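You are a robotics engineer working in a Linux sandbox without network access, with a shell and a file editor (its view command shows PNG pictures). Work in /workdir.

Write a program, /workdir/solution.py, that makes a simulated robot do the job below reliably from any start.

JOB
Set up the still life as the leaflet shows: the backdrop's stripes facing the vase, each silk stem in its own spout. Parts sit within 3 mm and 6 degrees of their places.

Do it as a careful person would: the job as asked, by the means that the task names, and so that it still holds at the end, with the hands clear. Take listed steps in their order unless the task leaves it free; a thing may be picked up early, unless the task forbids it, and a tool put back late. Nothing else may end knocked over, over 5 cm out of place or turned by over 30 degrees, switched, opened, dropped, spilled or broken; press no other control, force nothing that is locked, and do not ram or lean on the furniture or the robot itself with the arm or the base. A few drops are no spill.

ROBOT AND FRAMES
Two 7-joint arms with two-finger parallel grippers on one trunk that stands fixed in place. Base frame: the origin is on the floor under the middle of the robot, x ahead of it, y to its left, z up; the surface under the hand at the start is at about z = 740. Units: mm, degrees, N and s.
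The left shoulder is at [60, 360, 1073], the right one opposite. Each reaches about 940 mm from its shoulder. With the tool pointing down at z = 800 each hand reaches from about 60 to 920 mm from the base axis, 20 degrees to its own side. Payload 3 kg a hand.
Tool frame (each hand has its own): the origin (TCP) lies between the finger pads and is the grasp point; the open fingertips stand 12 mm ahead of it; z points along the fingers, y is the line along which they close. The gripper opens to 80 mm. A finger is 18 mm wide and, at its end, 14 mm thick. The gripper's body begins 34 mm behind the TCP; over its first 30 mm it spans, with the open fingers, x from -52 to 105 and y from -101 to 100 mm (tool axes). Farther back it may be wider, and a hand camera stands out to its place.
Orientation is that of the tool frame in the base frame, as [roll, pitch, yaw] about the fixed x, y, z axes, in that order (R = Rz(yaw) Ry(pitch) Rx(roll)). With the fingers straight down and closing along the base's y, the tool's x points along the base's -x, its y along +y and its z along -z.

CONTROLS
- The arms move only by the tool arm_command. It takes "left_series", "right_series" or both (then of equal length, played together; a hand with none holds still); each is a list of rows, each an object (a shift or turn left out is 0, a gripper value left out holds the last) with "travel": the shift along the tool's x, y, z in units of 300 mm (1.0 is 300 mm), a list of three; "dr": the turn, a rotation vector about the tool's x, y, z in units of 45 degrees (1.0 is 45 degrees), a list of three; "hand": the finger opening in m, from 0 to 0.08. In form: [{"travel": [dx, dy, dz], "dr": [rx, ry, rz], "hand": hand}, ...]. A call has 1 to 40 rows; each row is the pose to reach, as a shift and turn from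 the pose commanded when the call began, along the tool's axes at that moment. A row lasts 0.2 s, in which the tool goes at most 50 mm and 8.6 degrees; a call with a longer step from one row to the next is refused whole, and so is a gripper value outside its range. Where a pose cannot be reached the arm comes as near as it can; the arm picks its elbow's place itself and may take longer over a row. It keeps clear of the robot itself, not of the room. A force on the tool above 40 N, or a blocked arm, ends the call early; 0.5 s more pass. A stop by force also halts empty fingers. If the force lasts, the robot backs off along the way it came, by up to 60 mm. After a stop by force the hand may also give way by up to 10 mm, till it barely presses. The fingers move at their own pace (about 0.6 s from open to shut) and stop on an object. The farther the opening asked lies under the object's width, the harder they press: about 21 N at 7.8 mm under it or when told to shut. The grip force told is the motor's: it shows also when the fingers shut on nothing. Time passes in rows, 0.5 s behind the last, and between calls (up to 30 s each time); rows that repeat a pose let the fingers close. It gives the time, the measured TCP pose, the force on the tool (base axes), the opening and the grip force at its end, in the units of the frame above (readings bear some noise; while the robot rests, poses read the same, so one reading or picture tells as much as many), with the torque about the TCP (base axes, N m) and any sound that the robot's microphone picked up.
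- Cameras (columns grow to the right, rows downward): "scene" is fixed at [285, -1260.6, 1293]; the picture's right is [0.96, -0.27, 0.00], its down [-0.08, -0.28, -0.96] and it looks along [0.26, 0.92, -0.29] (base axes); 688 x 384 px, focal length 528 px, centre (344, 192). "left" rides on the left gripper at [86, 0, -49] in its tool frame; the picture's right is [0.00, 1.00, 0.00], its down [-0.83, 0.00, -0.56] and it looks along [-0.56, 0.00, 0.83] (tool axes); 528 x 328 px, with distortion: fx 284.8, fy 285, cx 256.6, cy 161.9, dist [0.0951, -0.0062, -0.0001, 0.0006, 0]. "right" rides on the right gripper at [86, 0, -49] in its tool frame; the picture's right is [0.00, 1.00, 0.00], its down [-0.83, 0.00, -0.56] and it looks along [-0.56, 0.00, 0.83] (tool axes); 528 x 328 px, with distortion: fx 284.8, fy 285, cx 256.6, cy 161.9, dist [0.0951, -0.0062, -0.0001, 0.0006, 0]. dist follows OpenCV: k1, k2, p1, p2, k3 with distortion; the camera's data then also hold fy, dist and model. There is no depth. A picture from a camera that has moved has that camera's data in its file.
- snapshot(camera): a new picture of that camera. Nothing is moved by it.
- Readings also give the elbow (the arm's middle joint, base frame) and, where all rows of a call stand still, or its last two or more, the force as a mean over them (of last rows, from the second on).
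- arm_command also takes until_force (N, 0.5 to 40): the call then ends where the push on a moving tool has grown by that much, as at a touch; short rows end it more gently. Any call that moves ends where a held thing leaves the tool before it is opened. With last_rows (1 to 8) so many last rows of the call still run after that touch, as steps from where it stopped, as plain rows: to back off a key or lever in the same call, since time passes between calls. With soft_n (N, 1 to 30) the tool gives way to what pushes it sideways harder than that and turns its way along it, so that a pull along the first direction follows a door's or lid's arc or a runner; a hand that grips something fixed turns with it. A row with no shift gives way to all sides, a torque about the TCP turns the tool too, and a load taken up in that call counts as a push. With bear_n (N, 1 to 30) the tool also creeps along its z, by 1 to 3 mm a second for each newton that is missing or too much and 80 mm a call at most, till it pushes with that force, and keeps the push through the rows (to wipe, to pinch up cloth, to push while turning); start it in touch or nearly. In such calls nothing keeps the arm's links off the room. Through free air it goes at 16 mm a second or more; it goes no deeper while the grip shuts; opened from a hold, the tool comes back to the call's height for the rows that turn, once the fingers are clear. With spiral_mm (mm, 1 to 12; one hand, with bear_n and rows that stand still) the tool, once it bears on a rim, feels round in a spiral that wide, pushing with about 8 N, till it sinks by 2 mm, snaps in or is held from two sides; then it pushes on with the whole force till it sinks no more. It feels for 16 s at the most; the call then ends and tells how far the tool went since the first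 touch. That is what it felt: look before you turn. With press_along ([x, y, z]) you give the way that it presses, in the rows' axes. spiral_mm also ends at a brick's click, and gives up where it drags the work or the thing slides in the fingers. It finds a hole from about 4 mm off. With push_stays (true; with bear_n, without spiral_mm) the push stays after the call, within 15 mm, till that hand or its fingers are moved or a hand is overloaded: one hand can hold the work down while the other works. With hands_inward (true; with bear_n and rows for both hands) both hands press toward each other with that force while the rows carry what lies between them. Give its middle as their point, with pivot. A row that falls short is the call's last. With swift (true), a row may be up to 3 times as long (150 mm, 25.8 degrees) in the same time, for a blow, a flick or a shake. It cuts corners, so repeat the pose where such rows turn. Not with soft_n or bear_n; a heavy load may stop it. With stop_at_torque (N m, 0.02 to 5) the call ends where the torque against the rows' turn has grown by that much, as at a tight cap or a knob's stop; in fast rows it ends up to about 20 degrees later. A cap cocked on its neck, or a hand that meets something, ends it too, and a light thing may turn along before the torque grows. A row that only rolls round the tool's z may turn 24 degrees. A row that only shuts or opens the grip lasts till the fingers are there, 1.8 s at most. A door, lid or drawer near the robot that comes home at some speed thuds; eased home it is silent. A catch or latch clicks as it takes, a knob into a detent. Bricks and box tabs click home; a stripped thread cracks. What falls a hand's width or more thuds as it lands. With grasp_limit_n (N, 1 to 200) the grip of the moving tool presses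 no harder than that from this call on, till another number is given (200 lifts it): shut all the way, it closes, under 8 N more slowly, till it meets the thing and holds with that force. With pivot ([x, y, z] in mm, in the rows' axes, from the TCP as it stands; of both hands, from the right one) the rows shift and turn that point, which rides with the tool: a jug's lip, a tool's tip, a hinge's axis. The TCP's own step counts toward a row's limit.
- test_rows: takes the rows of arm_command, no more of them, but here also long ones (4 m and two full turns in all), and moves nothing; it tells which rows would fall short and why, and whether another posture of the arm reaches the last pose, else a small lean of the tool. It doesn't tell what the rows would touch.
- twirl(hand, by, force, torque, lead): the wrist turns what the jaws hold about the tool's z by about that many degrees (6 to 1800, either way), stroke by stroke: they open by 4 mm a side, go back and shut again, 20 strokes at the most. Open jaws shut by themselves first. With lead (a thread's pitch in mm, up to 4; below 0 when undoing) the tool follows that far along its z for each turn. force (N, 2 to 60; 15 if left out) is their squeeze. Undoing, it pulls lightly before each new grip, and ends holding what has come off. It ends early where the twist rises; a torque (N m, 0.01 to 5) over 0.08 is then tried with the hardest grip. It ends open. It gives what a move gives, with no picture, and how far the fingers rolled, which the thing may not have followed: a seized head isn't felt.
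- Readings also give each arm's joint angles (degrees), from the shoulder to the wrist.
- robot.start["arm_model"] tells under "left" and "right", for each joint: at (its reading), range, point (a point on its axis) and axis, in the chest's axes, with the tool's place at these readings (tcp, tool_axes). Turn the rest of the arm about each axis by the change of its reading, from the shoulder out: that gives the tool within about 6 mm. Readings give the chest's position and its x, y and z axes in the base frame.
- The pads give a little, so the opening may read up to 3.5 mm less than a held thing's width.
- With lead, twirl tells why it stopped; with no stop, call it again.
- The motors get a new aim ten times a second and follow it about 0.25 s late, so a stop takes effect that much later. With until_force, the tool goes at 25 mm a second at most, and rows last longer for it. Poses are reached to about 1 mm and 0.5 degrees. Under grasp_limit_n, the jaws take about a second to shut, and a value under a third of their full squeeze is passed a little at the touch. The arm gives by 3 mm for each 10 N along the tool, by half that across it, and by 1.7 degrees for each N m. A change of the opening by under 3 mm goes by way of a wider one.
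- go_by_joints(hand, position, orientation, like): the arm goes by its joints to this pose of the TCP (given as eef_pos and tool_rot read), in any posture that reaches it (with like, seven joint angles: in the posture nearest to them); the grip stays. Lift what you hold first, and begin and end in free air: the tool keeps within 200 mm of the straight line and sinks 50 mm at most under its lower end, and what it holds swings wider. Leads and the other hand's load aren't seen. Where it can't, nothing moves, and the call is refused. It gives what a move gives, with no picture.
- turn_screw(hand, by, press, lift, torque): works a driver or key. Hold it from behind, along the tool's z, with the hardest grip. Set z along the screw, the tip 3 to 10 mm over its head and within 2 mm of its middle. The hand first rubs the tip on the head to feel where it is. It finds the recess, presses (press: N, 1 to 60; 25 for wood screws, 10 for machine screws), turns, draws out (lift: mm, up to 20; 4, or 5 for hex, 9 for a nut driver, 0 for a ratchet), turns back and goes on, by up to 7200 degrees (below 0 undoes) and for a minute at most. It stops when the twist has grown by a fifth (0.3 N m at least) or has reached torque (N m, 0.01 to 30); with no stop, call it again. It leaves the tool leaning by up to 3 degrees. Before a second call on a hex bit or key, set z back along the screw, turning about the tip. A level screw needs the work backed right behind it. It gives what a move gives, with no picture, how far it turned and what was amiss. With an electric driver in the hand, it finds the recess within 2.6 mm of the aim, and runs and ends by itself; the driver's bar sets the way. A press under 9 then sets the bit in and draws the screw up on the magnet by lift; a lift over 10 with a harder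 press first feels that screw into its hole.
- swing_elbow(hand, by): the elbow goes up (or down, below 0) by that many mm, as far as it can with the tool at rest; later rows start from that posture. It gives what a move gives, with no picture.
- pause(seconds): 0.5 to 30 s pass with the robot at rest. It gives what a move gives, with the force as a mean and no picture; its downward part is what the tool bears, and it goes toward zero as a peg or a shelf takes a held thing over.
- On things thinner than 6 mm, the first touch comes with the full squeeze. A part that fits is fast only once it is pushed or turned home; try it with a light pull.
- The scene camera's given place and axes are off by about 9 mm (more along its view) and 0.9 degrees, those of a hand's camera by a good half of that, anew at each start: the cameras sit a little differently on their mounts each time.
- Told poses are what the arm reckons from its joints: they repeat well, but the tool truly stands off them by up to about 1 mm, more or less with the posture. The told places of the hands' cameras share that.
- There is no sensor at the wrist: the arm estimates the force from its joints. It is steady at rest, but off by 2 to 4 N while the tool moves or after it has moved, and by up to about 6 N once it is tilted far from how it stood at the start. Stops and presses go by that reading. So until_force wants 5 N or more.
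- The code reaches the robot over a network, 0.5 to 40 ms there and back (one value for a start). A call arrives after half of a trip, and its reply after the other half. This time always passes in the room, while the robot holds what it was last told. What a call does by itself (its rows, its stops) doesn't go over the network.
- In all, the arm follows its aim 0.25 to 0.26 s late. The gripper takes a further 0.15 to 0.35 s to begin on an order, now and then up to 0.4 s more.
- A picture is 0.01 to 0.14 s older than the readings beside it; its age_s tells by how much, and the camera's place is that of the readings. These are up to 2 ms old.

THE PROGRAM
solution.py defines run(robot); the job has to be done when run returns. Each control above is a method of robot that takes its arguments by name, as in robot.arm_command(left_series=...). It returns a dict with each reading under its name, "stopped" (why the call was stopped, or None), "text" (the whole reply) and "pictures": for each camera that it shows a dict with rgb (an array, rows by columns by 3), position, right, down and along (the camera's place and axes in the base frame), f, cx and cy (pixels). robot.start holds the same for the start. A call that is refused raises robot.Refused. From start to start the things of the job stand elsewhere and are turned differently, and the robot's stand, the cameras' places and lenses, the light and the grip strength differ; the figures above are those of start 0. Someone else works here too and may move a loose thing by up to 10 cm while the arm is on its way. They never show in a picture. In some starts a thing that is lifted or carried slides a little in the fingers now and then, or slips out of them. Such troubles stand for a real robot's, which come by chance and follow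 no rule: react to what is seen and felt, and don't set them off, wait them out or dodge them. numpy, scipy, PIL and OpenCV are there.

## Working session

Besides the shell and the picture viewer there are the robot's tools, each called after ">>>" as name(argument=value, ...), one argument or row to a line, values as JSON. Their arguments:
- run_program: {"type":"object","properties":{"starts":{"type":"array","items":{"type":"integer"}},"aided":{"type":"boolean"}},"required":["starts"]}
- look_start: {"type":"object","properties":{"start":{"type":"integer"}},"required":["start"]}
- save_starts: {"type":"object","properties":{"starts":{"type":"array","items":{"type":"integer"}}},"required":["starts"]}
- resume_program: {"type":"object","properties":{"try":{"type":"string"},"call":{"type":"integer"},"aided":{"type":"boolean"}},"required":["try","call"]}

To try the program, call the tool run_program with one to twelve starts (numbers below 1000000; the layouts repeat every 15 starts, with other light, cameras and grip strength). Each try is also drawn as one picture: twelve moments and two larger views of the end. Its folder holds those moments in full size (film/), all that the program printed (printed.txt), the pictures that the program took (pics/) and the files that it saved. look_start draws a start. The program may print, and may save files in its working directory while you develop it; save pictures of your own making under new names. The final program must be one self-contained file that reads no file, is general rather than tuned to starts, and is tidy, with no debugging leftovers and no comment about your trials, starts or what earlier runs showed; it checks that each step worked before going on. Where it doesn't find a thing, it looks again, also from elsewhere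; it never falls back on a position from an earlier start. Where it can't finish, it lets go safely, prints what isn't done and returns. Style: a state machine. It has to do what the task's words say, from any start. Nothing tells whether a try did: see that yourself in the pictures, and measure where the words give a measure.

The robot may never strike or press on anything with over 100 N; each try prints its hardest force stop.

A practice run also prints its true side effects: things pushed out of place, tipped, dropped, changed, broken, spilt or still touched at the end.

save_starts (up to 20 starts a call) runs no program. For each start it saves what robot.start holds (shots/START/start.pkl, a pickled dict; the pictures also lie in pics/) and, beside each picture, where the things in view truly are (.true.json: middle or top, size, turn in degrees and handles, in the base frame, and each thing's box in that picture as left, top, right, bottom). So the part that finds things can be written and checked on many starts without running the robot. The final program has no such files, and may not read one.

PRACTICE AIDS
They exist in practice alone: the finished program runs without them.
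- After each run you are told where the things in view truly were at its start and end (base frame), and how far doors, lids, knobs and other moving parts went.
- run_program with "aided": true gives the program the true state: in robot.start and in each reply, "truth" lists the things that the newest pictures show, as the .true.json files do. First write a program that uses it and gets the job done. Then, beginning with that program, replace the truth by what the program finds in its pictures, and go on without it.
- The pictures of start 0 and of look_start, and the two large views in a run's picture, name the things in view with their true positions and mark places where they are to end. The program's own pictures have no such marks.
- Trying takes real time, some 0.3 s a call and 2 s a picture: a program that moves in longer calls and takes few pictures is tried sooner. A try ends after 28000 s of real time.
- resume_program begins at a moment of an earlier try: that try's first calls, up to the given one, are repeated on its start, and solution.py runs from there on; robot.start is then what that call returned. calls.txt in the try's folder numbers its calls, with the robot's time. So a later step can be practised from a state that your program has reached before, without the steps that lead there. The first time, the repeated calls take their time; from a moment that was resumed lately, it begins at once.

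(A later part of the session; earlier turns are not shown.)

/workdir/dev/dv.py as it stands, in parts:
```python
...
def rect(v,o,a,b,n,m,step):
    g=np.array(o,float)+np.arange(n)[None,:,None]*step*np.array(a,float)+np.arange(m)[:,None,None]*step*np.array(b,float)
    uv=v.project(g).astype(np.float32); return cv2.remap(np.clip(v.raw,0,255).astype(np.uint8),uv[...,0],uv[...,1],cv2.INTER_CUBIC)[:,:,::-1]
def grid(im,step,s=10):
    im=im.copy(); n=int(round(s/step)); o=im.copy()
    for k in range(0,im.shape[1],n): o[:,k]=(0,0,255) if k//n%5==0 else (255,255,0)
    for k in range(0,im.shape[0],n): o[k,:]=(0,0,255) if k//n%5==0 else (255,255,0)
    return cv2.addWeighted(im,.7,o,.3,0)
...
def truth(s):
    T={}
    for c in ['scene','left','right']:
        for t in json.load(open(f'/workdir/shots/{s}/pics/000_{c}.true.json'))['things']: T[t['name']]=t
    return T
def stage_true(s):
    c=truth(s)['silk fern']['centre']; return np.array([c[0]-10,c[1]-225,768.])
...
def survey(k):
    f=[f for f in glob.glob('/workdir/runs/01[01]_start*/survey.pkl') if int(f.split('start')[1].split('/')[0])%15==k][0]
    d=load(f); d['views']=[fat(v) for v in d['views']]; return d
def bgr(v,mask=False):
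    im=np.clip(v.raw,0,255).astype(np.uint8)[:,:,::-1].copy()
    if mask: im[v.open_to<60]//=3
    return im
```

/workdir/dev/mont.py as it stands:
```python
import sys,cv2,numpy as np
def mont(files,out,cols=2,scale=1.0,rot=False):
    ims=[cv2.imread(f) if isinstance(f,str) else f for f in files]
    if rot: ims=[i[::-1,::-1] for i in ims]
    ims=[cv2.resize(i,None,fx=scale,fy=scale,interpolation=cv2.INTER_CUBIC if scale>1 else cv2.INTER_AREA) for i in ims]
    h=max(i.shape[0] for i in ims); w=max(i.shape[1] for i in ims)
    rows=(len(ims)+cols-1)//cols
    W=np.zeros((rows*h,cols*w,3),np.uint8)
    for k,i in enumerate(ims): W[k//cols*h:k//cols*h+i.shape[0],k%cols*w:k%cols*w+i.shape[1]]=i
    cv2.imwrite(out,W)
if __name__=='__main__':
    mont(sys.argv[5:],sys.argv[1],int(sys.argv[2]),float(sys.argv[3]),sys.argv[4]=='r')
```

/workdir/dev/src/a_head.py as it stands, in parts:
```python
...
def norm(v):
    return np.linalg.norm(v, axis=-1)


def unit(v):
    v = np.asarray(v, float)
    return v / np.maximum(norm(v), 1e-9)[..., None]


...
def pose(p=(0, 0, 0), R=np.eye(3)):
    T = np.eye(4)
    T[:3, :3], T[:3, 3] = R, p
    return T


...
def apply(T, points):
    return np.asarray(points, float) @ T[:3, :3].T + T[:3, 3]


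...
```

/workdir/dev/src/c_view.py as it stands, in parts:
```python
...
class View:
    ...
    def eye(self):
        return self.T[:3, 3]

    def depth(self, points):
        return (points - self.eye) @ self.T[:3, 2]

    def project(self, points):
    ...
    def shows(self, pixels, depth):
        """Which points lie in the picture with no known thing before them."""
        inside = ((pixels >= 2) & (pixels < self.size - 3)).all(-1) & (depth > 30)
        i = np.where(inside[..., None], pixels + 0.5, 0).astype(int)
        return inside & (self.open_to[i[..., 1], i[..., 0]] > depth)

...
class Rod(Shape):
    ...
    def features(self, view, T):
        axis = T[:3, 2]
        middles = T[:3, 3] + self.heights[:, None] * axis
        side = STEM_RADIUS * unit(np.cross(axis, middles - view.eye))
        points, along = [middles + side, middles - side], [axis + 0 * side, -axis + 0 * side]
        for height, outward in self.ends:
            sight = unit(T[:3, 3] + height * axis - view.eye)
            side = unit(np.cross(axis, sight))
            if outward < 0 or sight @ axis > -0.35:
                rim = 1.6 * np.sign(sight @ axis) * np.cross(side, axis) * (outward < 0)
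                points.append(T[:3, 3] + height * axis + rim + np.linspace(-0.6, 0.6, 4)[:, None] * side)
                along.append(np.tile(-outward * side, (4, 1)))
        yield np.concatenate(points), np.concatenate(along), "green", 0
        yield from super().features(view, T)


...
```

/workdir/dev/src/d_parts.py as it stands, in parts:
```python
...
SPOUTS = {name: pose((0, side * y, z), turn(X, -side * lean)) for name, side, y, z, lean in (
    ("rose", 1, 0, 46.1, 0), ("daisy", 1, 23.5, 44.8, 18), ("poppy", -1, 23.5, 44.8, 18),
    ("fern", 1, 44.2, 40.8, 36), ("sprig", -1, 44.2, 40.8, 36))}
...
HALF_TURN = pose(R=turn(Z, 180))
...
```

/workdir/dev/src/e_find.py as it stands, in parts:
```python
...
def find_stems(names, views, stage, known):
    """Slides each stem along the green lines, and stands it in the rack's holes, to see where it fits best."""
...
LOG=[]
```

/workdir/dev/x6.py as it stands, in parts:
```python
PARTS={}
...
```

```bash
cd /workdir/dev; cat src/f_bench.py; cat dv.py t8.py xlog.py x6.py build.sh
```

```text
# ---------------------------------------------------------------- the bench and the ways of looking at it

def eye_pose(target, distance, azimuth, elevation, roll=0):
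    """The tool pose from which the hand's camera looks at a point."""
    sight = turn(Z, azimuth) @ turn(Y, elevation) @ X
    return pose(target - distance * sight, axes(sight, turn(Z, azimuth) @ Y) @ turn(Z, roll)) @ inv(CAMERA)


class Bench:
    """What is known of the table and the things on it."""

    # Where to look from for an overall view: hand, point in the stage's frame, azimuth, elevation.
    ROUND = [("right", (-130, -20, 0), 0, 62), ("right", (-120, -280, 0), 10, 62), ("right", (60, -260, 0), 30, 70),
             ("right", (150, 20, 0), 25, 72), ("left", (140, 170, 0), -15, 75), ("left", (-160, 130, 0), -15, 66),
             ("left", (-70, 290, 0), 10, 55), ("left", (-60, 400, 0), -60, 68), ("left", (70, 340, 0), -30, 85)]

    def __init__(self, robot):
        self.readings = {k: v for k, v in robot.start.items() if k != "pictures"}
        self.arms = {name: Arm(robot, name, self.readings) for name in HANDS}
        self.stage = self.leaflet = None
        self.places = {}
        self.surveyed = False
        self.random = np.random.default_rng(1)

    def other(self, arm):
        return self.arms[HANDS[1 - HANDS.index(arm.name)]]

    def furniture(self):
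        if self.stage is None:
            return [ROBOT_BASE, block(np.eye(4), (300, -2000, 0), (2000, 2000, 1015)),
                    block(np.eye(4), (1000, -2000, 0), (2000, 2000, 2500))]
        leaflet = self.stage @ pose((135, -255, TABLE_LEVEL)) if self.leaflet is None else self.leaflet
        half = 260 if self.leaflet is None else 214
        return [ROBOT_BASE, block(leaflet @ LEAFLET_LEAN, (-3, -half, 0), (200, half, 332)),
                *(block(self.stage, *box) for box in FURNITURE)]

    def space(self, arm=None, without=(), places=None):
        """The room, the parts at their places and, for one arm, the other arm."""
        blocks = self.furniture()
        if self.stage is not None and not self.surveyed:
            blocks += [block(self.stage, (-300, -500, 0), (400, 500, 145)),
                       block(self.stage @ HOLDER, (-15, -135, 0), (15, 135, 252))]
        for name, T in (self.places if places is None else places).items():
            if name not in without:
                blocks += PARTS[name].blocks(T)
        return Space(blocks, NOTHING if arm is None else self.other(arm).body())

    def look(self, arm):
        blocks = []
        if self.stage is not None:
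            card = self.places.get("backdrop", None if self.surveyed else self.stage @ HOLDER)
            blocks = [block(self.stage, *box) for box in FURNITURE[2:8]]
            blocks += [] if card is None else [block(card, (-1.5, -130, 0), (1.5, 130, 250))]
        return arm.look(blocks, self.other(arm).body())

    def go(self, arm, poses, space=None, targets=None, costs=None, clear=25):
        """Goes to the handiest of some tool poses from which the camera sees the targets."""
        space = self.space(arm) if space is None else space
        poses = np.array(poses)
        room = space.hand_room(poses, arm.hand)
        costs = (np.zeros(len(poses)) if costs is None else np.array(costs, float)) + 0.5 * np.maximum(0, 50 - room)
        guess = costs + [0.02 * d + 0.15 * a for d, a in (gap(arm.T, T) for T in poses)]
        found = []
        for k in np.argsort(guess):
            if room[k] < clear or len(found) >= 6:
                continue
            hidden = 0 if targets is None else 1 - space.sees((poses[k] @ CAMERA)[:3, 3], targets)
            way = arm.posture([poses[k]], space, margin=20) if hidden < 0.45 else None
            if way:
                found.append((way[1] + costs[k] + 120 * hidden, k, way[0][0]))
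        for _, k, q in sorted(found)[:3]:
            route = arm.route(q, space)
            if route:
                arm.travel(route, poses[k])
                return True
        return False

    def park(self, arm):
        side = 1 if arm.name == "left" else -1
        rest = [pose((x, side * y, z), TOOL_DOWN) for x, y, z in ((340, 560, 1170), (380, 620, 1220), (300, 500, 1250))]
        if min(gap(arm.T, T)[0] for T in rest) > 20 and not self.go(arm, rest, costs=(0, 20, 20)):
            raise Trouble(f"the {arm.name} arm cannot get out of the way")

    def glance(self, arm, target, distance, azimuth, elevation, roll=0):
        """A picture from about this direction, or None."""
        changes = list(itertools.product((0, 60), (0, -20, 20), (0, 10, -15), (0, -35, 35)))
        poses = [eye_pose(target, distance + d, azimuth + a, elevation + e, roll + r) for d, a, e, r in changes]
        return self.look(arm) if self.go(arm, poses, costs=np.abs(changes) @ [0.3, 1, 1.5, 0.5]) else None

    def find_stage(self):
        for name, y, azimuth in (("right", -50, 15), ("left", 50, -15), ("right", -200, 0), ("left", 250, 0)):
            arm = self.arms[name]
            self.park(self.other(arm))
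            view = self.glance(arm, np.array([680, y, STAGE_HEIGHT]), 480, azimuth, 62)
            self.stage = view and find_stage(view)
            if self.stage is not None:
                return
        raise Trouble("the stage is not to be seen")

    def calibrate(self, arm):
        """Finds how the camera sits on this hand, and the stage's place, from views all round the stage."""
        self.park(self.other(arm))
        side = 1 if arm.name == "right" else -1
        views = []
        for azimuth, elevation, roll in ((0, 56, 0), (65, 48, 0), (90, 86, 0), (-45, 52, 0), (-80, 88, 0)):
            views.append(self.glance(arm, self.stage[:3, 3], 310, side * azimuth, elevation, roll))
        views = [view for view in views if view]
        top = apply(self.stage, lattice((-65, -125, 0), (40, 125, 0), 12))
        white = np.concatenate([colours[seen] for colours, seen in (view.sample(view.raw, top) for view in views)])
        white = np.median(white / white.mean(1, keepdims=True).clip(1), axis=0)
        for view in views:
            view.white, view.channels = white.astype(np.float32), {}
        stage, share, mount = fit(STAGE, self.stage, views, (10, 10, 3, 0.02, 0.02, 2), (12, 8, 5, 3, 2, 2, 2),
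                                  wobble=0.25, mount=(5, 5, 5, 0.6, 0.6, 0.6))
        if share < 0.5 or len(views) < 3:
            raise Trouble(f"the {arm.name} camera does not make out the stage")
        arm.mount, arm.white = arm.mount @ mount, white
        return stage, views
import pickle,glob,json,os,time
for _f in sorted(glob.glob('/workdir/dev/src/[a-y]_*.py')): exec(compile(open(_f).read(),_f,'exec'))
np.set_printoptions(suppress=True,precision=2,linewidth=170)
from mont import mont
def load(f): return pickle.load(open(f,'rb'))
def draw(view,items,s=2,crop=None):
    im=cv2.resize(np.clip(view.raw,0,255).astype(np.uint8)[:,:,::-1],None,fx=s,fy=s,interpolation=cv2.INTER_CUBIC)
    allp=[]
    for shape,T in items:
        for pts,al,col,w in shape.features(view,T):
            px=view.project(pts); px=px[view.shows(px,view.depth(pts))]; allp.append(px)
            for p in px: cv2.circle(im,tuple(np.round(((p+.5)*s-.5)*8).astype(int)),6,(0,0,255) if w==0 else (255,0,0),-1,cv2.LINE_AA,3)
    if crop:
        c=np.concatenate(allp); c=((c.min(0)+c.max(0))/2*s).astype(int); x=np.clip(c[0]-crop[0]//2,0,im.shape[1]-crop[0]); y=np.clip(c[1]-crop[1]//2,0,im.shape[0]-crop[1]); im=im[y:y+crop[1],x:x+crop[0]]
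    return im
def rect(v,o,a,b,n,m,step):
    g=np.array(o,float)+np.arange(n)[None,:,None]*step*np.array(a,float)+np.arange(m)[:,None,None]*step*np.array(b,float)
    uv=v.project(g).astype(np.float32); return cv2.remap(np.clip(v.raw,0,255).astype(np.uint8),uv[...,0],uv[...,1],cv2.INTER_CUBIC)[:,:,::-1]
def grid(im,step,s=10):
    im=im.copy(); n=int(round(s/step)); o=im.copy()
    for k in range(0,im.shape[1],n): o[:,k]=(0,0,255) if k//n%5==0 else (255,255,0)
    for k in range(0,im.shape[0],n): o[k,:]=(0,0,255) if k//n%5==0 else (255,255,0)
    return cv2.addWeighted(im,.7,o,.3,0)
def shapefit(make,par,T,views,names=None,iters=4,reach=2.5,fixed=()):
    """offline: refine shape parameters"""
    par=np.array(par,float)
    for it in range(iters):
        JJ=[];rr=[];ww=[]
        for v in views:
            base=list(make(par).features(v,T))
            alts=[]
            for k in range(len(par)):
                q=par.copy(); q[k]+=.05; alts.append(list(make(q).features(v,T)))
            for i,f in enumerate(base):
                pts,sl,off,st=feel_edges(v,*f,reach)
                if len(pts)==0: continue
                J=np.zeros((len(pts),len(par)))
                for k in range(len(par)):
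                    P2,A2=alts[k][i][:2]
                    if len(P2)==0: continue
                    j=np.argmin(((pts[:,None]-P2[None])**2).sum(-1),1); d=P2[j]-pts; d-=A2[j]*(d*A2[j]).sum(1)[:,None]
                    x=(d*sl).sum(1)/.05; J[:,k]=np.where(norm(d)<.5,x,0)
                JJ.append(J); rr.append(off); ww.append(np.minimum(st/max(np.median(st),.008),1)**2)
        J=np.concatenate(JJ); r=np.concatenate(rr); w0=np.concatenate(ww); st=np.zeros(len(par))
        reg=np.array([1e6 if k in fixed else .5 for k in range(len(par))])
        for sc in (2,1,.6,.6):
            w=w0/(1+((r-J@st)/sc)**2)**2; st=np.linalg.solve((J.T*w)@J+np.diag(reg),(J.T*w)@r)
        par+=st
    return par
def truth(s):
    T={}
    for c in ['scene','left','right']:
        for t in json.load(open(f'/workdir/shots/{s}/pics/000_{c}.true.json'))['things']: T[t['name']]=t
    return T
def stage_true(s):
    c=truth(s)['silk fern']['centre']; return np.array([c[0]-10,c[1]-225,768.])
def fat(d):
    v=View.__new__(View); v.__dict__.update(d); v.raw=v.raw.astype(np.float32); v.open_to=v.open_to.astype(np.float32); v.channels={}; return v
def survey(k):
    f=[f for f in glob.glob('/workdir/runs/01[01]_start*/survey.pkl') if int(f.split('start')[1].split('/')[0])%15==k][0]
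    d=load(f); d['views']=[fat(v) for v in d['views']]; return d
def bgr(v,mask=False):
    im=np.clip(v.raw,0,255).astype(np.uint8)[:,:,::-1].copy()
    if mask: im[v.open_to<60]//=3
    return im
from dv import *
import sys
NM={'rose':'silk rose','daisy':'silk daisy','poppy':'silk poppy','fern':'silk fern','sprig':'silk leaf sprig','vase':'flat vase','lid':'five spout lid'}
out={}
for k in map(int,sys.argv[1:]) if sys.argv[1:] else range(15):
    d=survey(k); vs=d['views']; S=d['stage']; tr=truth(k); t0=time.time(); txt=[]
    Lf=find_leaflet(vs,S); txt.append('leaflet '+('none' if Lf is None else f"{apply(inv(S),apply(Lf,(96,0,0)))[:2].round()} {rotvec(Lf)[2]:.0f}")+(f" (true {(np.array(tr['flower leaflet']['centre'])-stage_true(k))[:2]} {tr['flower leaflet']['yaw']+90})" if 'flower leaflet' in tr else ''))
    t1=time.time(); P={}
    for n,tl in (('vase',[(0,0,0)]),('lid',[(0,0,0),(0,28,0),(0,-28,0),(20,0,0),(-20,0,0)])):
        sh,T=find_solid(n,vs,S,tl); P[n]=T
        txt.append(f"{n} {sh:.2f} "+('none' if T is None else f"{norm(apply(T,PARTS[n].middle)-tr[NM[n]]['centre']):.1f} t{angle(T[:3,2],Z):.0f}"))
    t2=time.time(); LOG.clear(); F=find_stems(STEMS,vs,S,{}); P.update(F)
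    for n in STEMS:
        l=[x for x in LOG if x[0]==n]
        txt.append(f"{n} "+('NONE' if n not in F else f"{l[-1][1]:.2f}/{l[-1][2]:.2f} {norm(apply(F[n],PARTS[n].middle)-tr[NM[n]]['centre']):.1f}"))
    print(k,*txt,f'{t1-t0:.1f} {t2-t1:.1f} {time.time()-t2:.1f}s',sep=' | ',flush=True); out[k]=(S,Lf,P)
if not sys.argv[1:]: pickle.dump(out,open('layouts.pkl','wb'))
import pickle,time,os
np.set_printoptions(suppress=True,precision=2,linewidth=170)
SHOTS=[]
_look=Bench.look
def _l(self,arm):
    v=_look(self,arm); v.hand=arm.name; v.tool=arm.T; v.n=len(SHOTS); SHOTS.append(v); return v
Bench.look=_l
def slim(v):
    import copy; d=dict(v.__dict__); d['channels']={}; d['raw']=v.raw.astype(np.uint8); d['open_to']=v.open_to.astype(np.float16); return d
PARTS={}
def run(robot):
    t0=time.time(); b=Bench(robot); b.find_stage(); print('stage',b.stage[:3,3],rotvec(b.stage),time.time()-t0)
    st=[]; views=[]
    for h in ('right','left'):
        S,vs=b.calibrate(b.arms[h]); st.append(S); b.stage=S; views+=vs
        print(h,S[:3,3],rotvec(S),b.arms[h].mount[:3,3],rotvec(b.arms[h].mount),b.arms[h].white,len(vs),time.time()-t0)
    b.stage=between(*st,.5)
    for h,p,az,el in b.ROUND[::-1]:
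        a=b.arms[h]; b.park(b.other(a)); v=b.glance(a,apply(b.stage,p),400,az,el)
        if v is None: print('no view',h,p)
        else: views.append(v)
    print(time.time()-t0,time.process_time())
    pickle.dump({'stage':b.stage,'views':[slim(v) for v in views],'truth':robot.start.get('truth'),'mount':{h:a.mount for h,a in b.arms.items()}},open('survey.pkl','wb'))
#!/bin/bash
# build.sh [extra file]: concatenates the sources into solution.py
cd /workdir/dev; if [ -n "$1" ]; then cat src/[a-y]_*.py "$@" > ../solution.py; else cat src/*.py > ../solution.py; fi; python3 -m py_compile ../solution.py; wc -l ../solution.py
```

```bash
cd /workdir/dev; cat >> src/d_parts.py <<'EOF'


def lid_grips():
    """Tool poses in the lid's frame: on an outer spout, with the hand's body turned away from the backdrop."""
    across, along, out = SPOUTS["fern"][:3, :3].T
    closing = unit(across - along)
    pointing = -np.sin(np.radians(120)) * out + np.cos(np.radians(120)) * np.cross(closing, out)
    R = np.c_[np.cross(closing, pointing), closing, pointing]
    grip, flip = pose(SPOUTS["fern"][:3, 3] - R @ (-1.5, 0, 1), R), np.diag([1.0, -1, 1, 1])
    return [g @ half for g in (grip, flip @ grip @ flip) for half in (np.eye(4), HALF_TURN)]
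EOF
grep -n "lid_grips" -A12 x*.py t4.py | head -60; cat x5.py | head -120
```

```text
x3.py:23:    for k,g in enumerate(lid_grips()):
x3.py-24-      for flip in (np.eye(4),HALF_TURN):
x3.py-25-        place=D1@g; pick=D@flip@g
x3.py-26-        room=sp.hand_room(place,PALM)[0]
x3.py-27-        a=R.posture([shifted(pick,-50*pick[:3,2]),pick],sp); b=R.posture([shifted(place,40*Z),place],sp)
x3.py-28-        print(k,room,a and a[1],b and b[1], place[:3,2],place[:3,0])
x3.py-29-        if a and b and room>3 and (best is None or a[1]+b[1]<best[0]): best=(a[1]+b[1],g,pick,place)
x3.py-30-    _,g,pick,place=best
x3.py-31-    R.grip(20)
x3.py-32-    x.go(R,shifted(pick,-50*pick[:3,2]),pick); x.snap(R,'lid_2')
x3.py-33-    R.slide(pick,speed=50,hold=3); x.rep(R,'at'); x.snap(R,'lid_3',['lid'])
x3.py-34-    R.grip(0); x.rep(R,'grip'); x.snap(R,'lid_4',['lid'])
x3.py-35-    R.slide(shifted(R.T,60*Z),speed=50,hold=3); x.rep(R,'lift'); v=x.snap(R,'lid_5',['lid'])
--
x4.py:7:    g=lid_grips()[1]
x4.py-8-    Dh,sh=fit(LID,R.T@inv(g),[R.look()],[3,3,3,6,6,6]); g=inv(Dh)@R.T
x4.py-9-    R.load=balls(apply(inv(g),lattice((0,-35,20),(0,35,30),15)),22)
x4.py-10-    D1=shifted(V1@LID_SEAT,(0,-.5,0))
x4.py-11-    x.go(R,shifted(D1@g,(-25,0,50)),shifted(D1@g,25*Z),D1@g)
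x4.py-12-    R.slide(shifted(D1@g,(0,0,22)),speed=50,hold=3);x.rep(R,'over'); x.snap(R,'lid_0',['lid','vase'])
x4.py-13-    x.watch(L,D1[:3,3],250,-45,15); x.snap(L,'lid_1',['lid','vase'])
x4.py-14-    for z in (12,8,4,2,0,-1,-2,-3):
x4.py-15-        R.slide(shifted(D1@g,z*Z),speed=20,hold=3); x.rep(R,f'z{z}')
x4.py-16-        if x.rd['right_contact_force'][2]>5: break
x4.py-17-    x.snap(L,'lid_2',['lid','vase'])
x4.py-18-    R.grip(22); x.snap(L,'lid_3',['lid','vase']); R.load=NOTHING
x4.py-19-    R.slide(shifted(R.T,-40*R.T[:3,2]),hold=3); x.snap(R,'lid_4',['lid','vase','backdrop'])
def rod(L,r=2.2):
    return Shape([np.r_[oval(r,r,0,12),oval(r,r,L,12)]],'green',step=2.0)
def sgrip(s,roll,beta,c):
    R=turn(Z,roll)@axes(X,-Z)@turn(Y,beta)
    return pose(s*Z-c*R[:,2],R)
def run(robot):
    x=X0(robot); L,R,S=x.L,x.R,x.S
    C1=S@SLOT; V1=S@RING
    x.extra['leaves']=block(S,(-120,200,0),(20,250,150))
    x.extra['card']=block(C1,(-14,-130,0),(8,130,250))
    x.extra['vase']=block(V1,(-10,-35,0),(10,35,70),19)
    x.extra['lid']=block(V1,(-2,-42,85),(2,42,122),7)
    D=V1@LID_SEAT; vs=[]
    for az,el in ((20,45),(60,35)):
        x.watch(R,apply(D,(0,0,30)),200,az,el); vs.append(R.look()); x.snap(R,f'seat_{az}')
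    D,sh=fit(LID,D,vs,[3,3,2,2,2,3]); print('lid',D[:3,3],rotvec(D),sh)
    F=pose([386.13,112.74,743.56],axes(np.array([477.87,141.76,764.68])-[386.13,112.74,743.56],-Z))
    vs=[]
    for az,el in ((10,70),(-70,55)):
        x.watch(L,apply(F,(0,0,60)),200,az,el); vs.append(L.look())
    F,sh=fit(rod(100),F,vs,[4,4,4,4,4,0]); print('rose',F[:3,3],F[:3,2],sh)
    g=sgrip(52,0,12,6); P=F@g; print(P, x.space(L).hand_room(P,hand_balls(20)))
    L.grip(20); x.go(L,shifted(P,-50*P[:3,2]),P); x.snap(L,'rose_0')
    L.slide(P,speed=50,hold=3); x.rep(L,'at'); x.snap(L,'rose_1'); L.grip(0); x.rep(L,'grip'); x.snap(L,'rose_2',['rose'])
    L.slide(shifted(P,100*Z),hold=3); x.snap(L,'rose_3',['rose'])
    L.load=np.r_[balls(apply(inv(g),line((0,0,0),(0,0,100),8)),3),balls(apply(inv(g),(0,0,120)),22)]
    M=D@SPOUTS['rose']; M=pose(M[:3,3],axes(M[:3,2],X))
    x.watch(R,apply(M,(0,0,10)),200,80,20)
    x.go(L,shifted(M@g,(-40,0,30)),shifted(M@g,8*Z),shifted(M@g,-35*Z))
    L.slide(shifted(M@g,8*Z),speed=50,hold=3); x.rep(L,'hover'); x.snap(L,'rose_4'); x.snap(R,'rose_5',['rose'])
    for it in range(3):
        vs=[L.look(),R.look()]
        Dn,sh=fit(LID,D,vs,[0]*6,wobble=1.5)
        Fh,sh2=fit(rod(40),L.T@inv(g),vs,[3,3,3,3,3,0]); g=inv(Fh)@L.T
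        E=inv(M)@Fh; print('servo',sh,sh2,E[:3,3],E[:3,2],(inv(L.aim)@L.T)[:3,3])
        want=pose(M[:3,3]+5*M[:3,2],axes(M[:3,2],Fh[:3,0]))
        L.slide(want@inv(Fh)@L.aim,speed=20,hold=3)
    x.snap(L,'rose_6'); x.snap(R,'rose_7',['rose'])
    A=L.aim
    for z in (5,10,20,30,35,40):
        L.slide(shifted(A,-z*M[:3,2]),speed=25,hold=3); x.rep(L,f'z{z}'); x.snap(R,f'rose_z{z:02}',['rose','lid'])
        if x.rd['left_contact_force'][2]>5: break
    L.grip(16); x.snap(R,'rose_8',['rose','lid','vase']); L.slide(shifted(L.aim,-50*L.aim[:3,2]),hold=3);  x.snap(L,'rose_9',['rose','lid','vase'])
```

```bash
cd /workdir/dev; cat xbase.py; cat x3.py x4.py | head -200; cat ../shots/0/pics/000_scene.true.json | head -c 3000
```

```text
import pickle,time
np.set_printoptions(suppress=True,precision=2,linewidth=170)
class X0:
    def __init__(s,robot):
        s.r=robot
        if 'arm_model' not in robot.start: robot.start['arm_model']=pickle.load(open('/workdir/shots/0/start.pkl','rb'))['arm_model']
        rd={k:v for k,v in robot.start.items() if k!='pictures'}; s.rd=rd
        s.arm={h:Arm(robot,h,rd) for h in HANDS}; s.L,s.R=s.arm['left'],s.arm['right']
        s.R.mount=pose([-0.2,2.27,2.44],from_rotvec([0.22,0.18,0.24])); s.L.mount=pose([1.25,2.06,5.95],from_rotvec([0,-.16,-.29]))
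        s.S=pose((655,-25,768)); s.extra={'leaflet':block(s.S@pose((190,-250,-28),turn(Y,36)),(0,-220,0),(150,220,335))}
    def space(s,a,skip=()):
        o=s.L if a is s.R else s.R
        return Space([block(s.S,*f) for f in FURNITURE]+[ROBOT_BASE]+[b for k,b in s.extra.items() if k not in skip],o.body())
    def go(s,a,*poses):
        t=time.time(); sp=s.space(a); r=a.posture(poses,sp)
        if r is None: print('NO POSTURE',a.name,poses[0][:3,3]); raise Trouble('x')
        a.travel(r[0][0],sp,poses[0]); s.rep(a,f'go {time.time()-t:.1f}s want {r[0][0].round()}')
    def rep(s,a,tag):
        print(tag,a.name,s.rd['time'],a.T[:3,3],a.q.round(),'op',a.opening,s.rd[a.name+'_grasp_force'],'F',s.rd[a.name+'_contact_force'],s.rd[a.name+'_wrist_torque'],s.rd.get('stopped'),s.rd.get('sound',''))
    def snap(s,a,name,show=()):
        a.settle(); r=s.r.snapshot(camera=a.name); p=r['pictures'][a.name]
        pickle.dump({'pic':p,'truth':r.get('truth'),'read':dict(s.rd)},open(name+'.pkl','wb')); cv2.imwrite(name+'.png',p['rgb'][:,:,::-1])
        for t in r.get('truth') or []:
            if any(k in t['name'] for k in show): print('   truth',name,t['name'],t['centre'],t['yaw'],t['tilt'],t['foot_top_z'])
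        return View(p,a.mount)
    def watch(s,a,target,dist,az,el,rolls=(0,180,45,-45,90,-90,135,-135)):
        d=turn(Z,az)@turn(Y,el)@X; best=None; sp=s.space(a)
        for ro in rolls:
            T=pose(np.array(target)-d*dist,axes(d,turn(Z,az)@Y)@turn(Z,ro))@inv(CAMERA)
            if sp.hand_room(T,a.hand)[0]<15: continue
            r=a.posture([T],sp)
            if r and (best is None or r[1]<best[0]): best=(r[1],T)
        if best is None: print('NO WATCH',az,el); return False
        s.go(a,best[1]); return True
    def park(s,a): s.go(a,pose((330,(1 if a is s.L else -1)*520,1180),TOOL_DOWN))
def run(robot):
    x=X0(robot); L,R,S=x.L,x.R,x.S
    C1=S@SLOT
    x.extra['leaves']=block(S,(-120,200,0),(20,250,150))
    x.extra['card']=block(C1,(-14,-130,0),(8,130,250))
    GV=pose((0,0,84),axes(-Z,-X))
    v=R.look(); V=R.T@inv(GV)
    V,sh=fit(VASE,V,[v],[2,2,3,3,3,3]); print('in hand',(inv(R.T)@V)[:3,3],rotvec(inv(R.T@inv(GV))@V),sh)
    x.park(L)
    V1=S@RING; H=inv(R.T)@V
    R.slide(shifted(V1@GV,(-20,0,40)),shifted(V1@GV,12*Z),hold=3); x.rep(R,'over'); x.snap(R,'vase_0',['vase'])
    for z in (6,3,1,0,-1):
        R.slide(shifted(V1@GV,z*Z),speed=20,hold=3); x.rep(R,f'z{z}')
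    x.snap(R,'vase_1',['vase'])
    R.grip(20); x.rep(R,'rel');R.slide(shifted(R.T,60*Z),hold=3); x.snap(R,'vase_2',['vase'])
    x.extra['vase']=block(V1,(-10,-35,0),(10,35,70),19)
    D=pose((530,-335,752),turn(Z,-111))
    x.watch(R,apply(D,(0,0,30)),200,0,60); v1=x.snap(R,'lid_0',['lid'])
    x.watch(R,apply(D,(0,0,30)),200,-50,45); v2=x.snap(R,'lid_1',['lid'])
    D,sh=fit(LID,D,[v1,v2],[5,5,2,2,2,5]); print(D[:3,3],rotvec(D),sh)
    D1=V1@LID_SEAT
    best=None; sp=x.space(R)
    for k,g in enumerate(lid_grips()):
      for flip in (np.eye(4),HALF_TURN):
        place=D1@g; pick=D@flip@g
        room=sp.hand_room(place,PALM)[0]
        a=R.posture([shifted(pick,-50*pick[:3,2]),pick],sp); b=R.posture([shifted(place,40*Z),place],sp)
        print(k,room,a and a[1],b and b[1], place[:3,2],place[:3,0])
        if a and b and room>3 and (best is None or a[1]+b[1]<best[0]): best=(a[1]+b[1],g,pick,place)
    _,g,pick,place=best
    R.grip(20)
    x.go(R,shifted(pick,-50*pick[:3,2]),pick); x.snap(R,'lid_2')
    R.slide(pick,speed=50,hold=3); x.rep(R,'at'); x.snap(R,'lid_3',['lid'])
    R.grip(0); x.rep(R,'grip'); x.snap(R,'lid_4',['lid'])
    R.slide(shifted(R.T,60*Z),speed=50,hold=3); x.rep(R,'lift'); v=x.snap(R,'lid_5',['lid'])
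    Dh,sh=fit(LID,R.T@inv(g),[R.look()],[3,3,3,6,6,6]); E=inv(R.T@inv(g))@Dh; print('in hand',E[:3,3],rotvec(E),sh)
    x.watch(L,Dh[:3,3],300,-60,25); x.snap(L,'lid_6',['lid'])
def run(robot):
    x=X0(robot); L,R,S=x.L,x.R,x.S
    C1=S@SLOT; V1=S@RING
    x.extra['leaves']=block(S,(-120,200,0),(20,250,150))
    x.extra['card']=block(C1,(-14,-130,0),(8,130,250))
    x.extra['vase']=block(V1,(-10,-35,0),(10,35,70),19)
    g=lid_grips()[1]
    Dh,sh=fit(LID,R.T@inv(g),[R.look()],[3,3,3,6,6,6]); g=inv(Dh)@R.T
    R.load=balls(apply(inv(g),lattice((0,-35,20),(0,35,30),15)),22)
    D1=shifted(V1@LID_SEAT,(0,-.5,0))
    x.go(R,shifted(D1@g,(-25,0,50)),shifted(D1@g,25*Z),D1@g)
    R.slide(shifted(D1@g,(0,0,22)),speed=50,hold=3);x.rep(R,'over'); x.snap(R,'lid_0',['lid','vase'])
    x.watch(L,D1[:3,3],250,-45,15); x.snap(L,'lid_1',['lid','vase'])
    for z in (12,8,4,2,0,-1,-2,-3):
        R.slide(shifted(D1@g,z*Z),speed=20,hold=3); x.rep(R,f'z{z}')
        if x.rd['right_contact_force'][2]>5: break
    x.snap(L,'lid_2',['lid','vase'])
    R.grip(22); x.snap(L,'lid_3',['lid','vase']); R.load=NOTHING
    R.slide(shifted(R.T,-40*R.T[:3,2]),hold=3); x.snap(R,'lid_4',['lid','vase','backdrop'])
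{"time_s": 0.0, "things": [{"name": "striped backdrop", "centre": [605.0, 315.0, 877.0], "size": [260.0, 3.0, 250.0], "yaw": 0.0, "tilt": 2, "foot_top_z": [752.0, 1002.0], "box": [262, 132, 346, 209]}, {"name": "flat vase", "centre": [483.0, -76.0, 796.0], "size": [110.0, 56.0, 88.0], "yaw": 133.0, "tilt": 0, "foot_top_z": [752.0, 840.0], "box": [271, 226, 310, 267]}, {"name": "five spout lid", "centre": [530.0, -335.0, 776.0], "size": [97.0, 46.0, 48.0], "yaw": -21.0, "tilt": 0, "foot_top_z": [752.0, 800.0], "box": [312, 288, 359, 314]}, {"name": "silk fern", "centre": [665.0, 200.0, 835.0], "size": [46.0, 5.0, 158.0], "yaw": -90.0, "tilt": 0, "foot_top_z": [756.0, 914.0], "box": [331, 172, 335, 208]}, {"name": "silk daisy", "centre": [433.0, 67.0, 754.0], "size": [48.0, 48.0, 148.0], "yaw": 86.0, "tilt": 73, "foot_top_z": [707.0, 801.0], "box": [237, 240, 271, 253]}, {"name": "silk rose", "centre": [449.0, 132.0, 759.0], "size": [42.0, 42.0, 135.0], "yaw": 4.0, "tilt": 76, "foot_top_z": [722.0, 796.0], "box": [244, 218, 287, 244]}, {"name": "silk poppy", "centre": [823.0, 124.0, 753.0], "size": [41.0, 42.0, 153.0], "yaw": 149.0, "tilt": 82, "foot_top_z": [713.0, 793.0], "box": [383, 207, 405, 234]}, {"name": "silk leaf sprig", "centre": [544.0, 200.0, 834.0], "size": [43.0, 5.0, 155.0], "yaw": -90.0, "tilt": 1, "foot_top_z": [756.0, 911.0], "box": [291, 173, 295, 212]}, {"name": "still life stage", "centre": [655.0, -25.0, 771.0], "size": [280.0, 150.0, 38.0], "yaw": -90.0, "tilt": 0, "foot_top_z": [752.0, 790.0], "box": [312, 216, 397, 273]}, {"name": "flower leaflet", "centre": [952.0, -270.0, 873.0], "size": [420.0, 193.0, 265.0], "yaw": -89.0, "tilt": 0, "foot_top_z": [740.0, 1005.0], "box": [426, 150, 599, 329]}]}
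```

```bash
cd /workdir/dev; sed -i 's/\[axis + 0 \* side, -axis + 0 \* side\]/[-axis + 0 * side, axis + 0 * side]/; s/np.tile(-outward \* side/np.tile(outward * side/' src/c_view.py
cat > t9.py <<'EOF'
from dv import *
import sys
NM={'rose':'silk rose','daisy':'silk daisy','poppy':'silk poppy','fern':'silk fern','sprig':'silk leaf sprig','vase':'flat vase','lid':'five spout lid'}
for k in map(int,sys.argv[1:]) if sys.argv[1:] else range(15):
    d=survey(k); vs=d['views']; S=d['stage']; tr=truth(k); txt=[]
    t2=time.time(); LOG.clear(); F=find_stems(STEMS,vs,S,{})
    for n in STEMS:
        l=[x for x in LOG if x[0]==n]
        txt.append(f"{n} "+('NONE' if n not in F else f"{l[-1][1]:.2f}/{l[-1][2]:.2f} {norm(apply(F[n],PARTS[n].middle)-tr[NM[n]]['centre']):.1f}"))
    print(k,*txt,f'{time.time()-t2:.1f}s',sep=' | ',flush=True)
EOF
python3 t9.py
```

```text
0 | rose 1.66/0.79 1.3 | daisy 1.59/0.94 3.3 | poppy 1.55/0.86 4.6 | sprig 1.43/0.55 26.2 | fern 1.60/0.57 193.3 | 3.1s
1 | rose 1.79/0.84 2.1 | daisy 1.81/0.90 2.7 | poppy 1.82/0.93 2.2 | sprig 1.43/0.53 3.6 | fern 1.52/0.51 252.9 | 3.0s
2 | rose 1.78/0.96 2.5 | daisy 1.67/0.86 106.4 | poppy 1.78/0.94 3.5 | sprig 1.30/0.45 26.3 | fern 1.45/0.65 259.2 | 2.7s
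3 | rose 1.78/0.87 6.4 | daisy 1.72/0.94 1.9 | poppy 1.21/0.69 8.9 | sprig 1.20/0.48 25.4 | fern 1.35/0.58 255.0 | 2.8s
4 | rose 1.76/0.94 2.6 | daisy 1.56/0.97 1.9 | poppy 1.53/0.95 4.7 | sprig 1.45/0.52 2.1 | fern 1.56/0.59 204.0 | 3.0s
5 | rose 1.74/0.98 2.8 | daisy 1.61/0.91 1.0 | poppy 1.86/0.98 1.6 | sprig 1.31/0.51 33.9 | fern 1.66/0.63 227.6 | 3.0s
6 | rose 1.59/0.95 2.4 | daisy 1.70/0.72 2.3 | poppy 1.84/0.85 1.9 | sprig 1.41/0.52 3.4 | fern 1.53/0.54 303.8 | 3.2s
7 | rose 1.72/0.98 2.5 | daisy 1.69/1.00 1.1 | poppy 1.81/0.94 1.1 | sprig 1.38/0.51 25.7 | fern 1.61/0.52 20.6 | 3.5s
8 | rose 1.68/0.79 2.2 | daisy 1.62/0.92 1.6 | poppy 1.85/0.98 2.9 | sprig 1.31/0.45 25.2 | fern 1.62/0.60 291.1 | 3.1s
9 | rose 1.81/0.71 4.8 | daisy 1.66/0.94 3.5 | poppy 1.84/0.89 1.8 | sprig 1.18/0.52 3.4 | fern 1.51/0.61 325.9 | 3.1s
10 | rose 1.76/0.81 1.3 | daisy 1.66/0.94 4.1 | poppy 1.87/0.62 3.3 | sprig 1.38/0.50 25.4 | fern 1.60/0.54 346.9 | 3.1s
11 | rose 1.85/0.95 1.8 | daisy 1.66/0.87 2.0 | poppy 1.73/0.83 4.2 | sprig 1.36/0.50 2.8 | fern 1.67/0.63 145.2 | 3.0s
12 | rose 1.82/0.95 4.2 | daisy 1.23/0.53 214.0 | poppy NONE | sprig 1.34/0.53 3.0 | fern 1.49/0.47 15.2 | 2.8s
13 | rose 1.80/0.95 1.7 | daisy 1.80/0.91 1.0 | poppy 1.58/1.00 2.3 | sprig 1.46/0.57 26.1 | fern 1.60/0.71 297.2 | 3.0s
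14 | rose 1.86/0.96 1.9 | daisy 1.76/0.97 0.7 | poppy 1.75/0.92 2.4 | sprig 1.24/0.52 3.4 | fern 1.67/0.64 280.4 | 1.9s
```

```bash
cd /workdir/dev; cat > /tmp/a.py <<'EOF'
import sys; sys.path.insert(0,'/workdir/dev')
from dv import *
ims=[]
for k in (0,4,9):
    d=survey(k); vs=d['views']; S=d['stage']
    for n,x in (('sprig',-110),('fern',10)):
        T=S@pose((x,225,-12))
        c=apply(T,(0,0,110))
        best=sorted([(-abs(unit(v.eye-c)@X)/norm(v.eye-c),i) for i,v in enumerate(vs) if v.shows(v.project(c[None]),v.depth(c[None]))[0]])[:2]
        for _,i in best:
            ims.append(grid(rect(vs[i],apply(T,(0,30,170)),-Y,-Z,150,350,.4),.4))
im=np.concatenate([np.concatenate(ims[:6],1),np.concatenate(ims[6:],1)],0)
cv2.imwrite('/tmp/a.png',cv2.resize(im,None,fx=1.4,fy=1.4))
EOF
python3 /tmp/a.py; ls ../runs/003_start0 ../runs/004* ../runs/009* | head -120
```

```text
../runs/003_start0:
calls.txt
film
film.png
fl_0.pkl
fl_0.png
fl_1.pkl
fl_1.png
fl_2.pkl
fl_2.png
lid_0.pkl
lid_0.png
lid_1.pkl
lid_1.png
lid_2.pkl
lid_2.png
lid_3.pkl
lid_3.png
lid_4.pkl
lid_4.png
lid_5.pkl
lid_5.png
lid_6.pkl
lid_6.png
pics
pop_0.pkl
pop_0.png
pop_1.pkl
pop_1.png
printed.txt
rack_0.pkl
rack_0.png
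rack_1.pkl
rack_1.png
rack_2.pkl
rack_2.png
ring_0.pkl
ring_0.png
ring_1.pkl
ring_1.png
slot_0.pkl
slot_0.png
slot_1.pkl
slot_1.png
slot_2.pkl
slot_2.png
slot_3.pkl
slot_3.png
solution.py
stage_0.pkl
stage_0.png
stage_1.pkl
stage_1.png
stage_2.pkl
stage_2.png
vase_0.pkl
vase_0.png
vase_1.pkl
vase_1.png
vase_2.pkl
vase_2.png
vase_3.pkl
vase_3.png
vase_4.pkl
vase_4.png

../runs/004_start0:
calls.txt
film
film.png
hand_0.pkl
hand_0.png
hand_1.pkl
hand_1.png
hand_2.pkl
hand_2.png
hand_3.pkl
hand_3.png
hand_4.pkl
hand_4.png
hand_5.pkl
hand_5.png
hand_6.pkl
hand_6.png
pics
printed.txt
sl_0.pkl
sl_0.png
sl_1.pkl
sl_1.png
sl_2.pkl
sl_2.png
sl_3.pkl
sl_3.png
sl_4.pkl
sl_4.png
solution.py
sr_0.pkl
sr_0.png
sr_1.pkl
sr_1.png
sr_2.pkl
sr_2.png
sr_3.pkl
sr_3.png
sr_4.pkl
sr_4.png
sr_5.pkl
sr_5.png

../runs/009_start0:
calls.txt
film
film.png
pics
printed.txt
rose_0.pkl
rose_0.png
rose_1.pkl
rose_1.png
```

View /tmp/a.png

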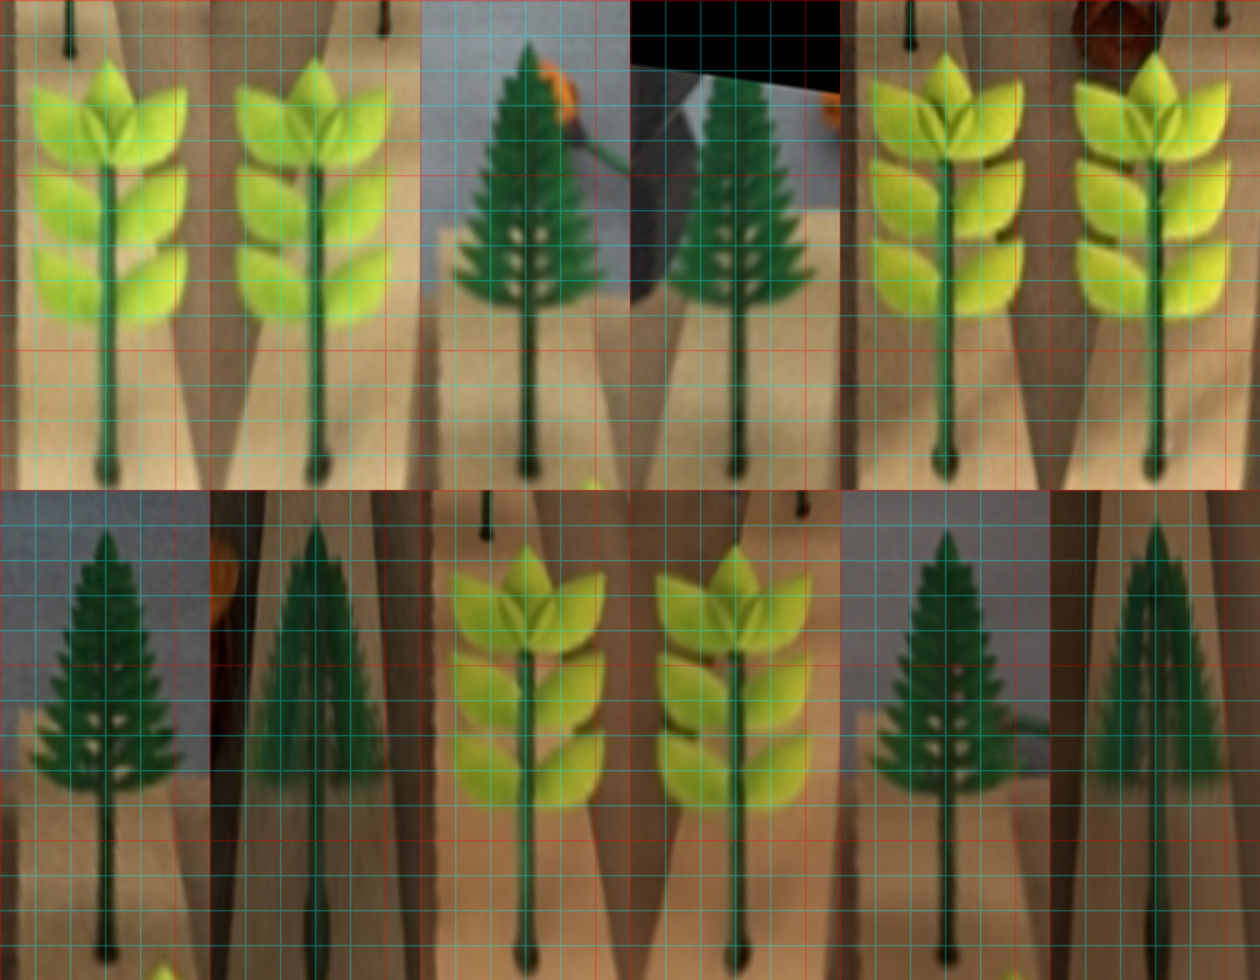

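```bash
cd /workdir/dev; cat > /tmp/a.py <<'EOF'
import sys; sys.path.insert(0,'/workdir/dev')
from dv import *
ims=[]
NM={'rose':'silk rose','daisy':'silk daisy','poppy':'silk poppy','fern':'silk fern','sprig':'silk leaf sprig','vase':'flat vase','lid':'five spout lid'}
for k,n in ((2,'daisy'),(12,'daisy'),(12,'poppy'),(3,'poppy'),(6,'daisy')):
    d=survey(k); vs=d['views']; S=d['stage']; c=np.array(truth(k)[NM[n]]['centre'])
    print(k,n,c-stage_true(k),truth(k)[NM[n]])
    best=sorted([(norm(v.eye-c),i) for i,v in enumerate(vs) if v.shows(v.project(c[None]),v.depth(c[None]))[0]])[:5]
    row=[]
    for _,i in best:
        p=vs[i].project(c).astype(int); im=cv2.copyMakeBorder(bgr(vs[i],True),100,100,100,100,0)
        row.append(im[p[1]+10:p[1]+190,p[0]+10:p[0]+190])
    row+= [np.zeros((180,180,3),np.uint8)]*(5-len(row))
    ims.append(np.concatenate(row,1))
cv2.imwrite('/tmp/a.png',cv2.resize(np.concatenate(ims),None,fx=1.4,fy=1.4,interpolation=cv2.INTER_CUBIC))
for k in range(15): print(k,[(truth(k)[NM[n]]['yaw'],truth(k)[NM[n]]['tilt']) for n in NM])
EOF
python3 /tmp/a.py
```

```text
2 daisy [-186.  152.   -9.] {'name': 'silk daisy', 'centre': [569.0, 177.0, 759.0], 'size': [48.0, 48.0, 148.0], 'yaw': -36.0, 'tilt': 86, 'foot_top_z': [726.0, 792.0], 'box': [473, 55, 530, 144]}
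12 daisy [ 76. 258.  -9.] {'name': 'silk daisy', 'centre': [831.0, 283.0, 759.0], 'size': [48.0, 48.0, 148.0], 'yaw': 77.0, 'tilt': 87, 'foot_top_z': [727.0, 791.0], 'box': [455, 243, 488, 265]}
12 poppy [-63. 375.  47.] {'name': 'silk poppy', 'centre': [692.0, 400.0, 815.0], 'size': [41.0, 42.0, 153.0], 'yaw': 36.0, 'tilt': 10, 'foot_top_z': [735.0, 896.0]}
3 poppy [-45. 263.  -2.] {'name': 'silk poppy', 'centre': [610.0, 288.0, 766.0], 'size': [41.0, 42.0, 153.0], 'yaw': -63.0, 'tilt': 82, 'foot_top_z': [728.0, 804.0]}
6 daisy [-208.   22.   -9.] {'name': 'silk daisy', 'centre': [397.0, 97.0, 759.0], 'size': [48.0, 48.0, 148.0], 'yaw': -47.0, 'tilt': 77, 'foot_top_z': [710.0, 809.0]}
0 [(4.0, 76), (86.0, 73), (149.0, 82), (-90.0, 0), (-90.0, 1), (133.0, 0), (-21.0, 0)]
1 [(101.0, 88), (-65.0, 79), (-12.0, 81), (-90.0, 0), (-90.0, 1), (78.0, 0), (-139.0, 0)]
2 [(-140.0, 82), (-36.0, 86), (-179.0, 88), (-90.0, 0), (-90.0, 1), (178.0, 0), (-120.0, 0)]
3 [(-31.0, 76), (110.0, 73), (-63.0, 82), (-90.0, 0), (-90.0, 1), (97.0, 0), (-138.0, 0)]
4 [(107.0, 88), (89.0, 82), (-171.0, 78), (-90.0, 0), (-90.0, 1), (132.0, 0), (-159.0, 0)]
5 [(71.0, 82), (179.0, 77), (-12.0, 77), (-90.0, 0), (-90.0, 1), (19.0, 0), (-68.0, 29)]
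6 [(-174.0, 174), (-47.0, 77), (60.0, 78), (-90.0, 0), (-90.0, 1), (86.0, 0), (-118.0, 0)]
7 [(90.0, 82), (-12.0, 179), (42.0, 82), (-90.0, 0), (-93.0, 0), (168.0, 0), (-55.0, 0)]
8 [(61.0, 81), (94.0, 72), (142.0, 89), (-90.0, 0), (-90.0, 1), (-121.0, 0), (89.0, 27)]
9 [(166.0, 87), (-67.0, 79), (7.0, 81), (-90.0, 0), (-90.0, 1), (84.0, 0), (142.0, 0)]
10 [(-104.0, 174), (-169.0, 82), (85.0, 83), (-90.0, 0), (-90.0, 1), (1.0, 0), (-76.0, 0)]
11 [(-179.0, 82), (139.0, 77), (-7.0, 77), (-90.0, 0), (-90.0, 1), (-103.0, 0), (-127.0, 0)]
12 [(168.0, 88), (77.0, 87), (36.0, 10), (-90.0, 0), (-90.0, 1), (95.0, 0), (71.0, 0)]
13 [(104.0, 88), (-141.0, 82), (-74.0, 82), (-90.0, 0), (-90.0, 1), (-151.0, 0), (-105.0, 0)]
14 [(179.0, 82), (2.0, 82), (106.0, 83), (-90.0, 0), (-90.0, 1), (69.0, 0), (-46.0, 0)]
```

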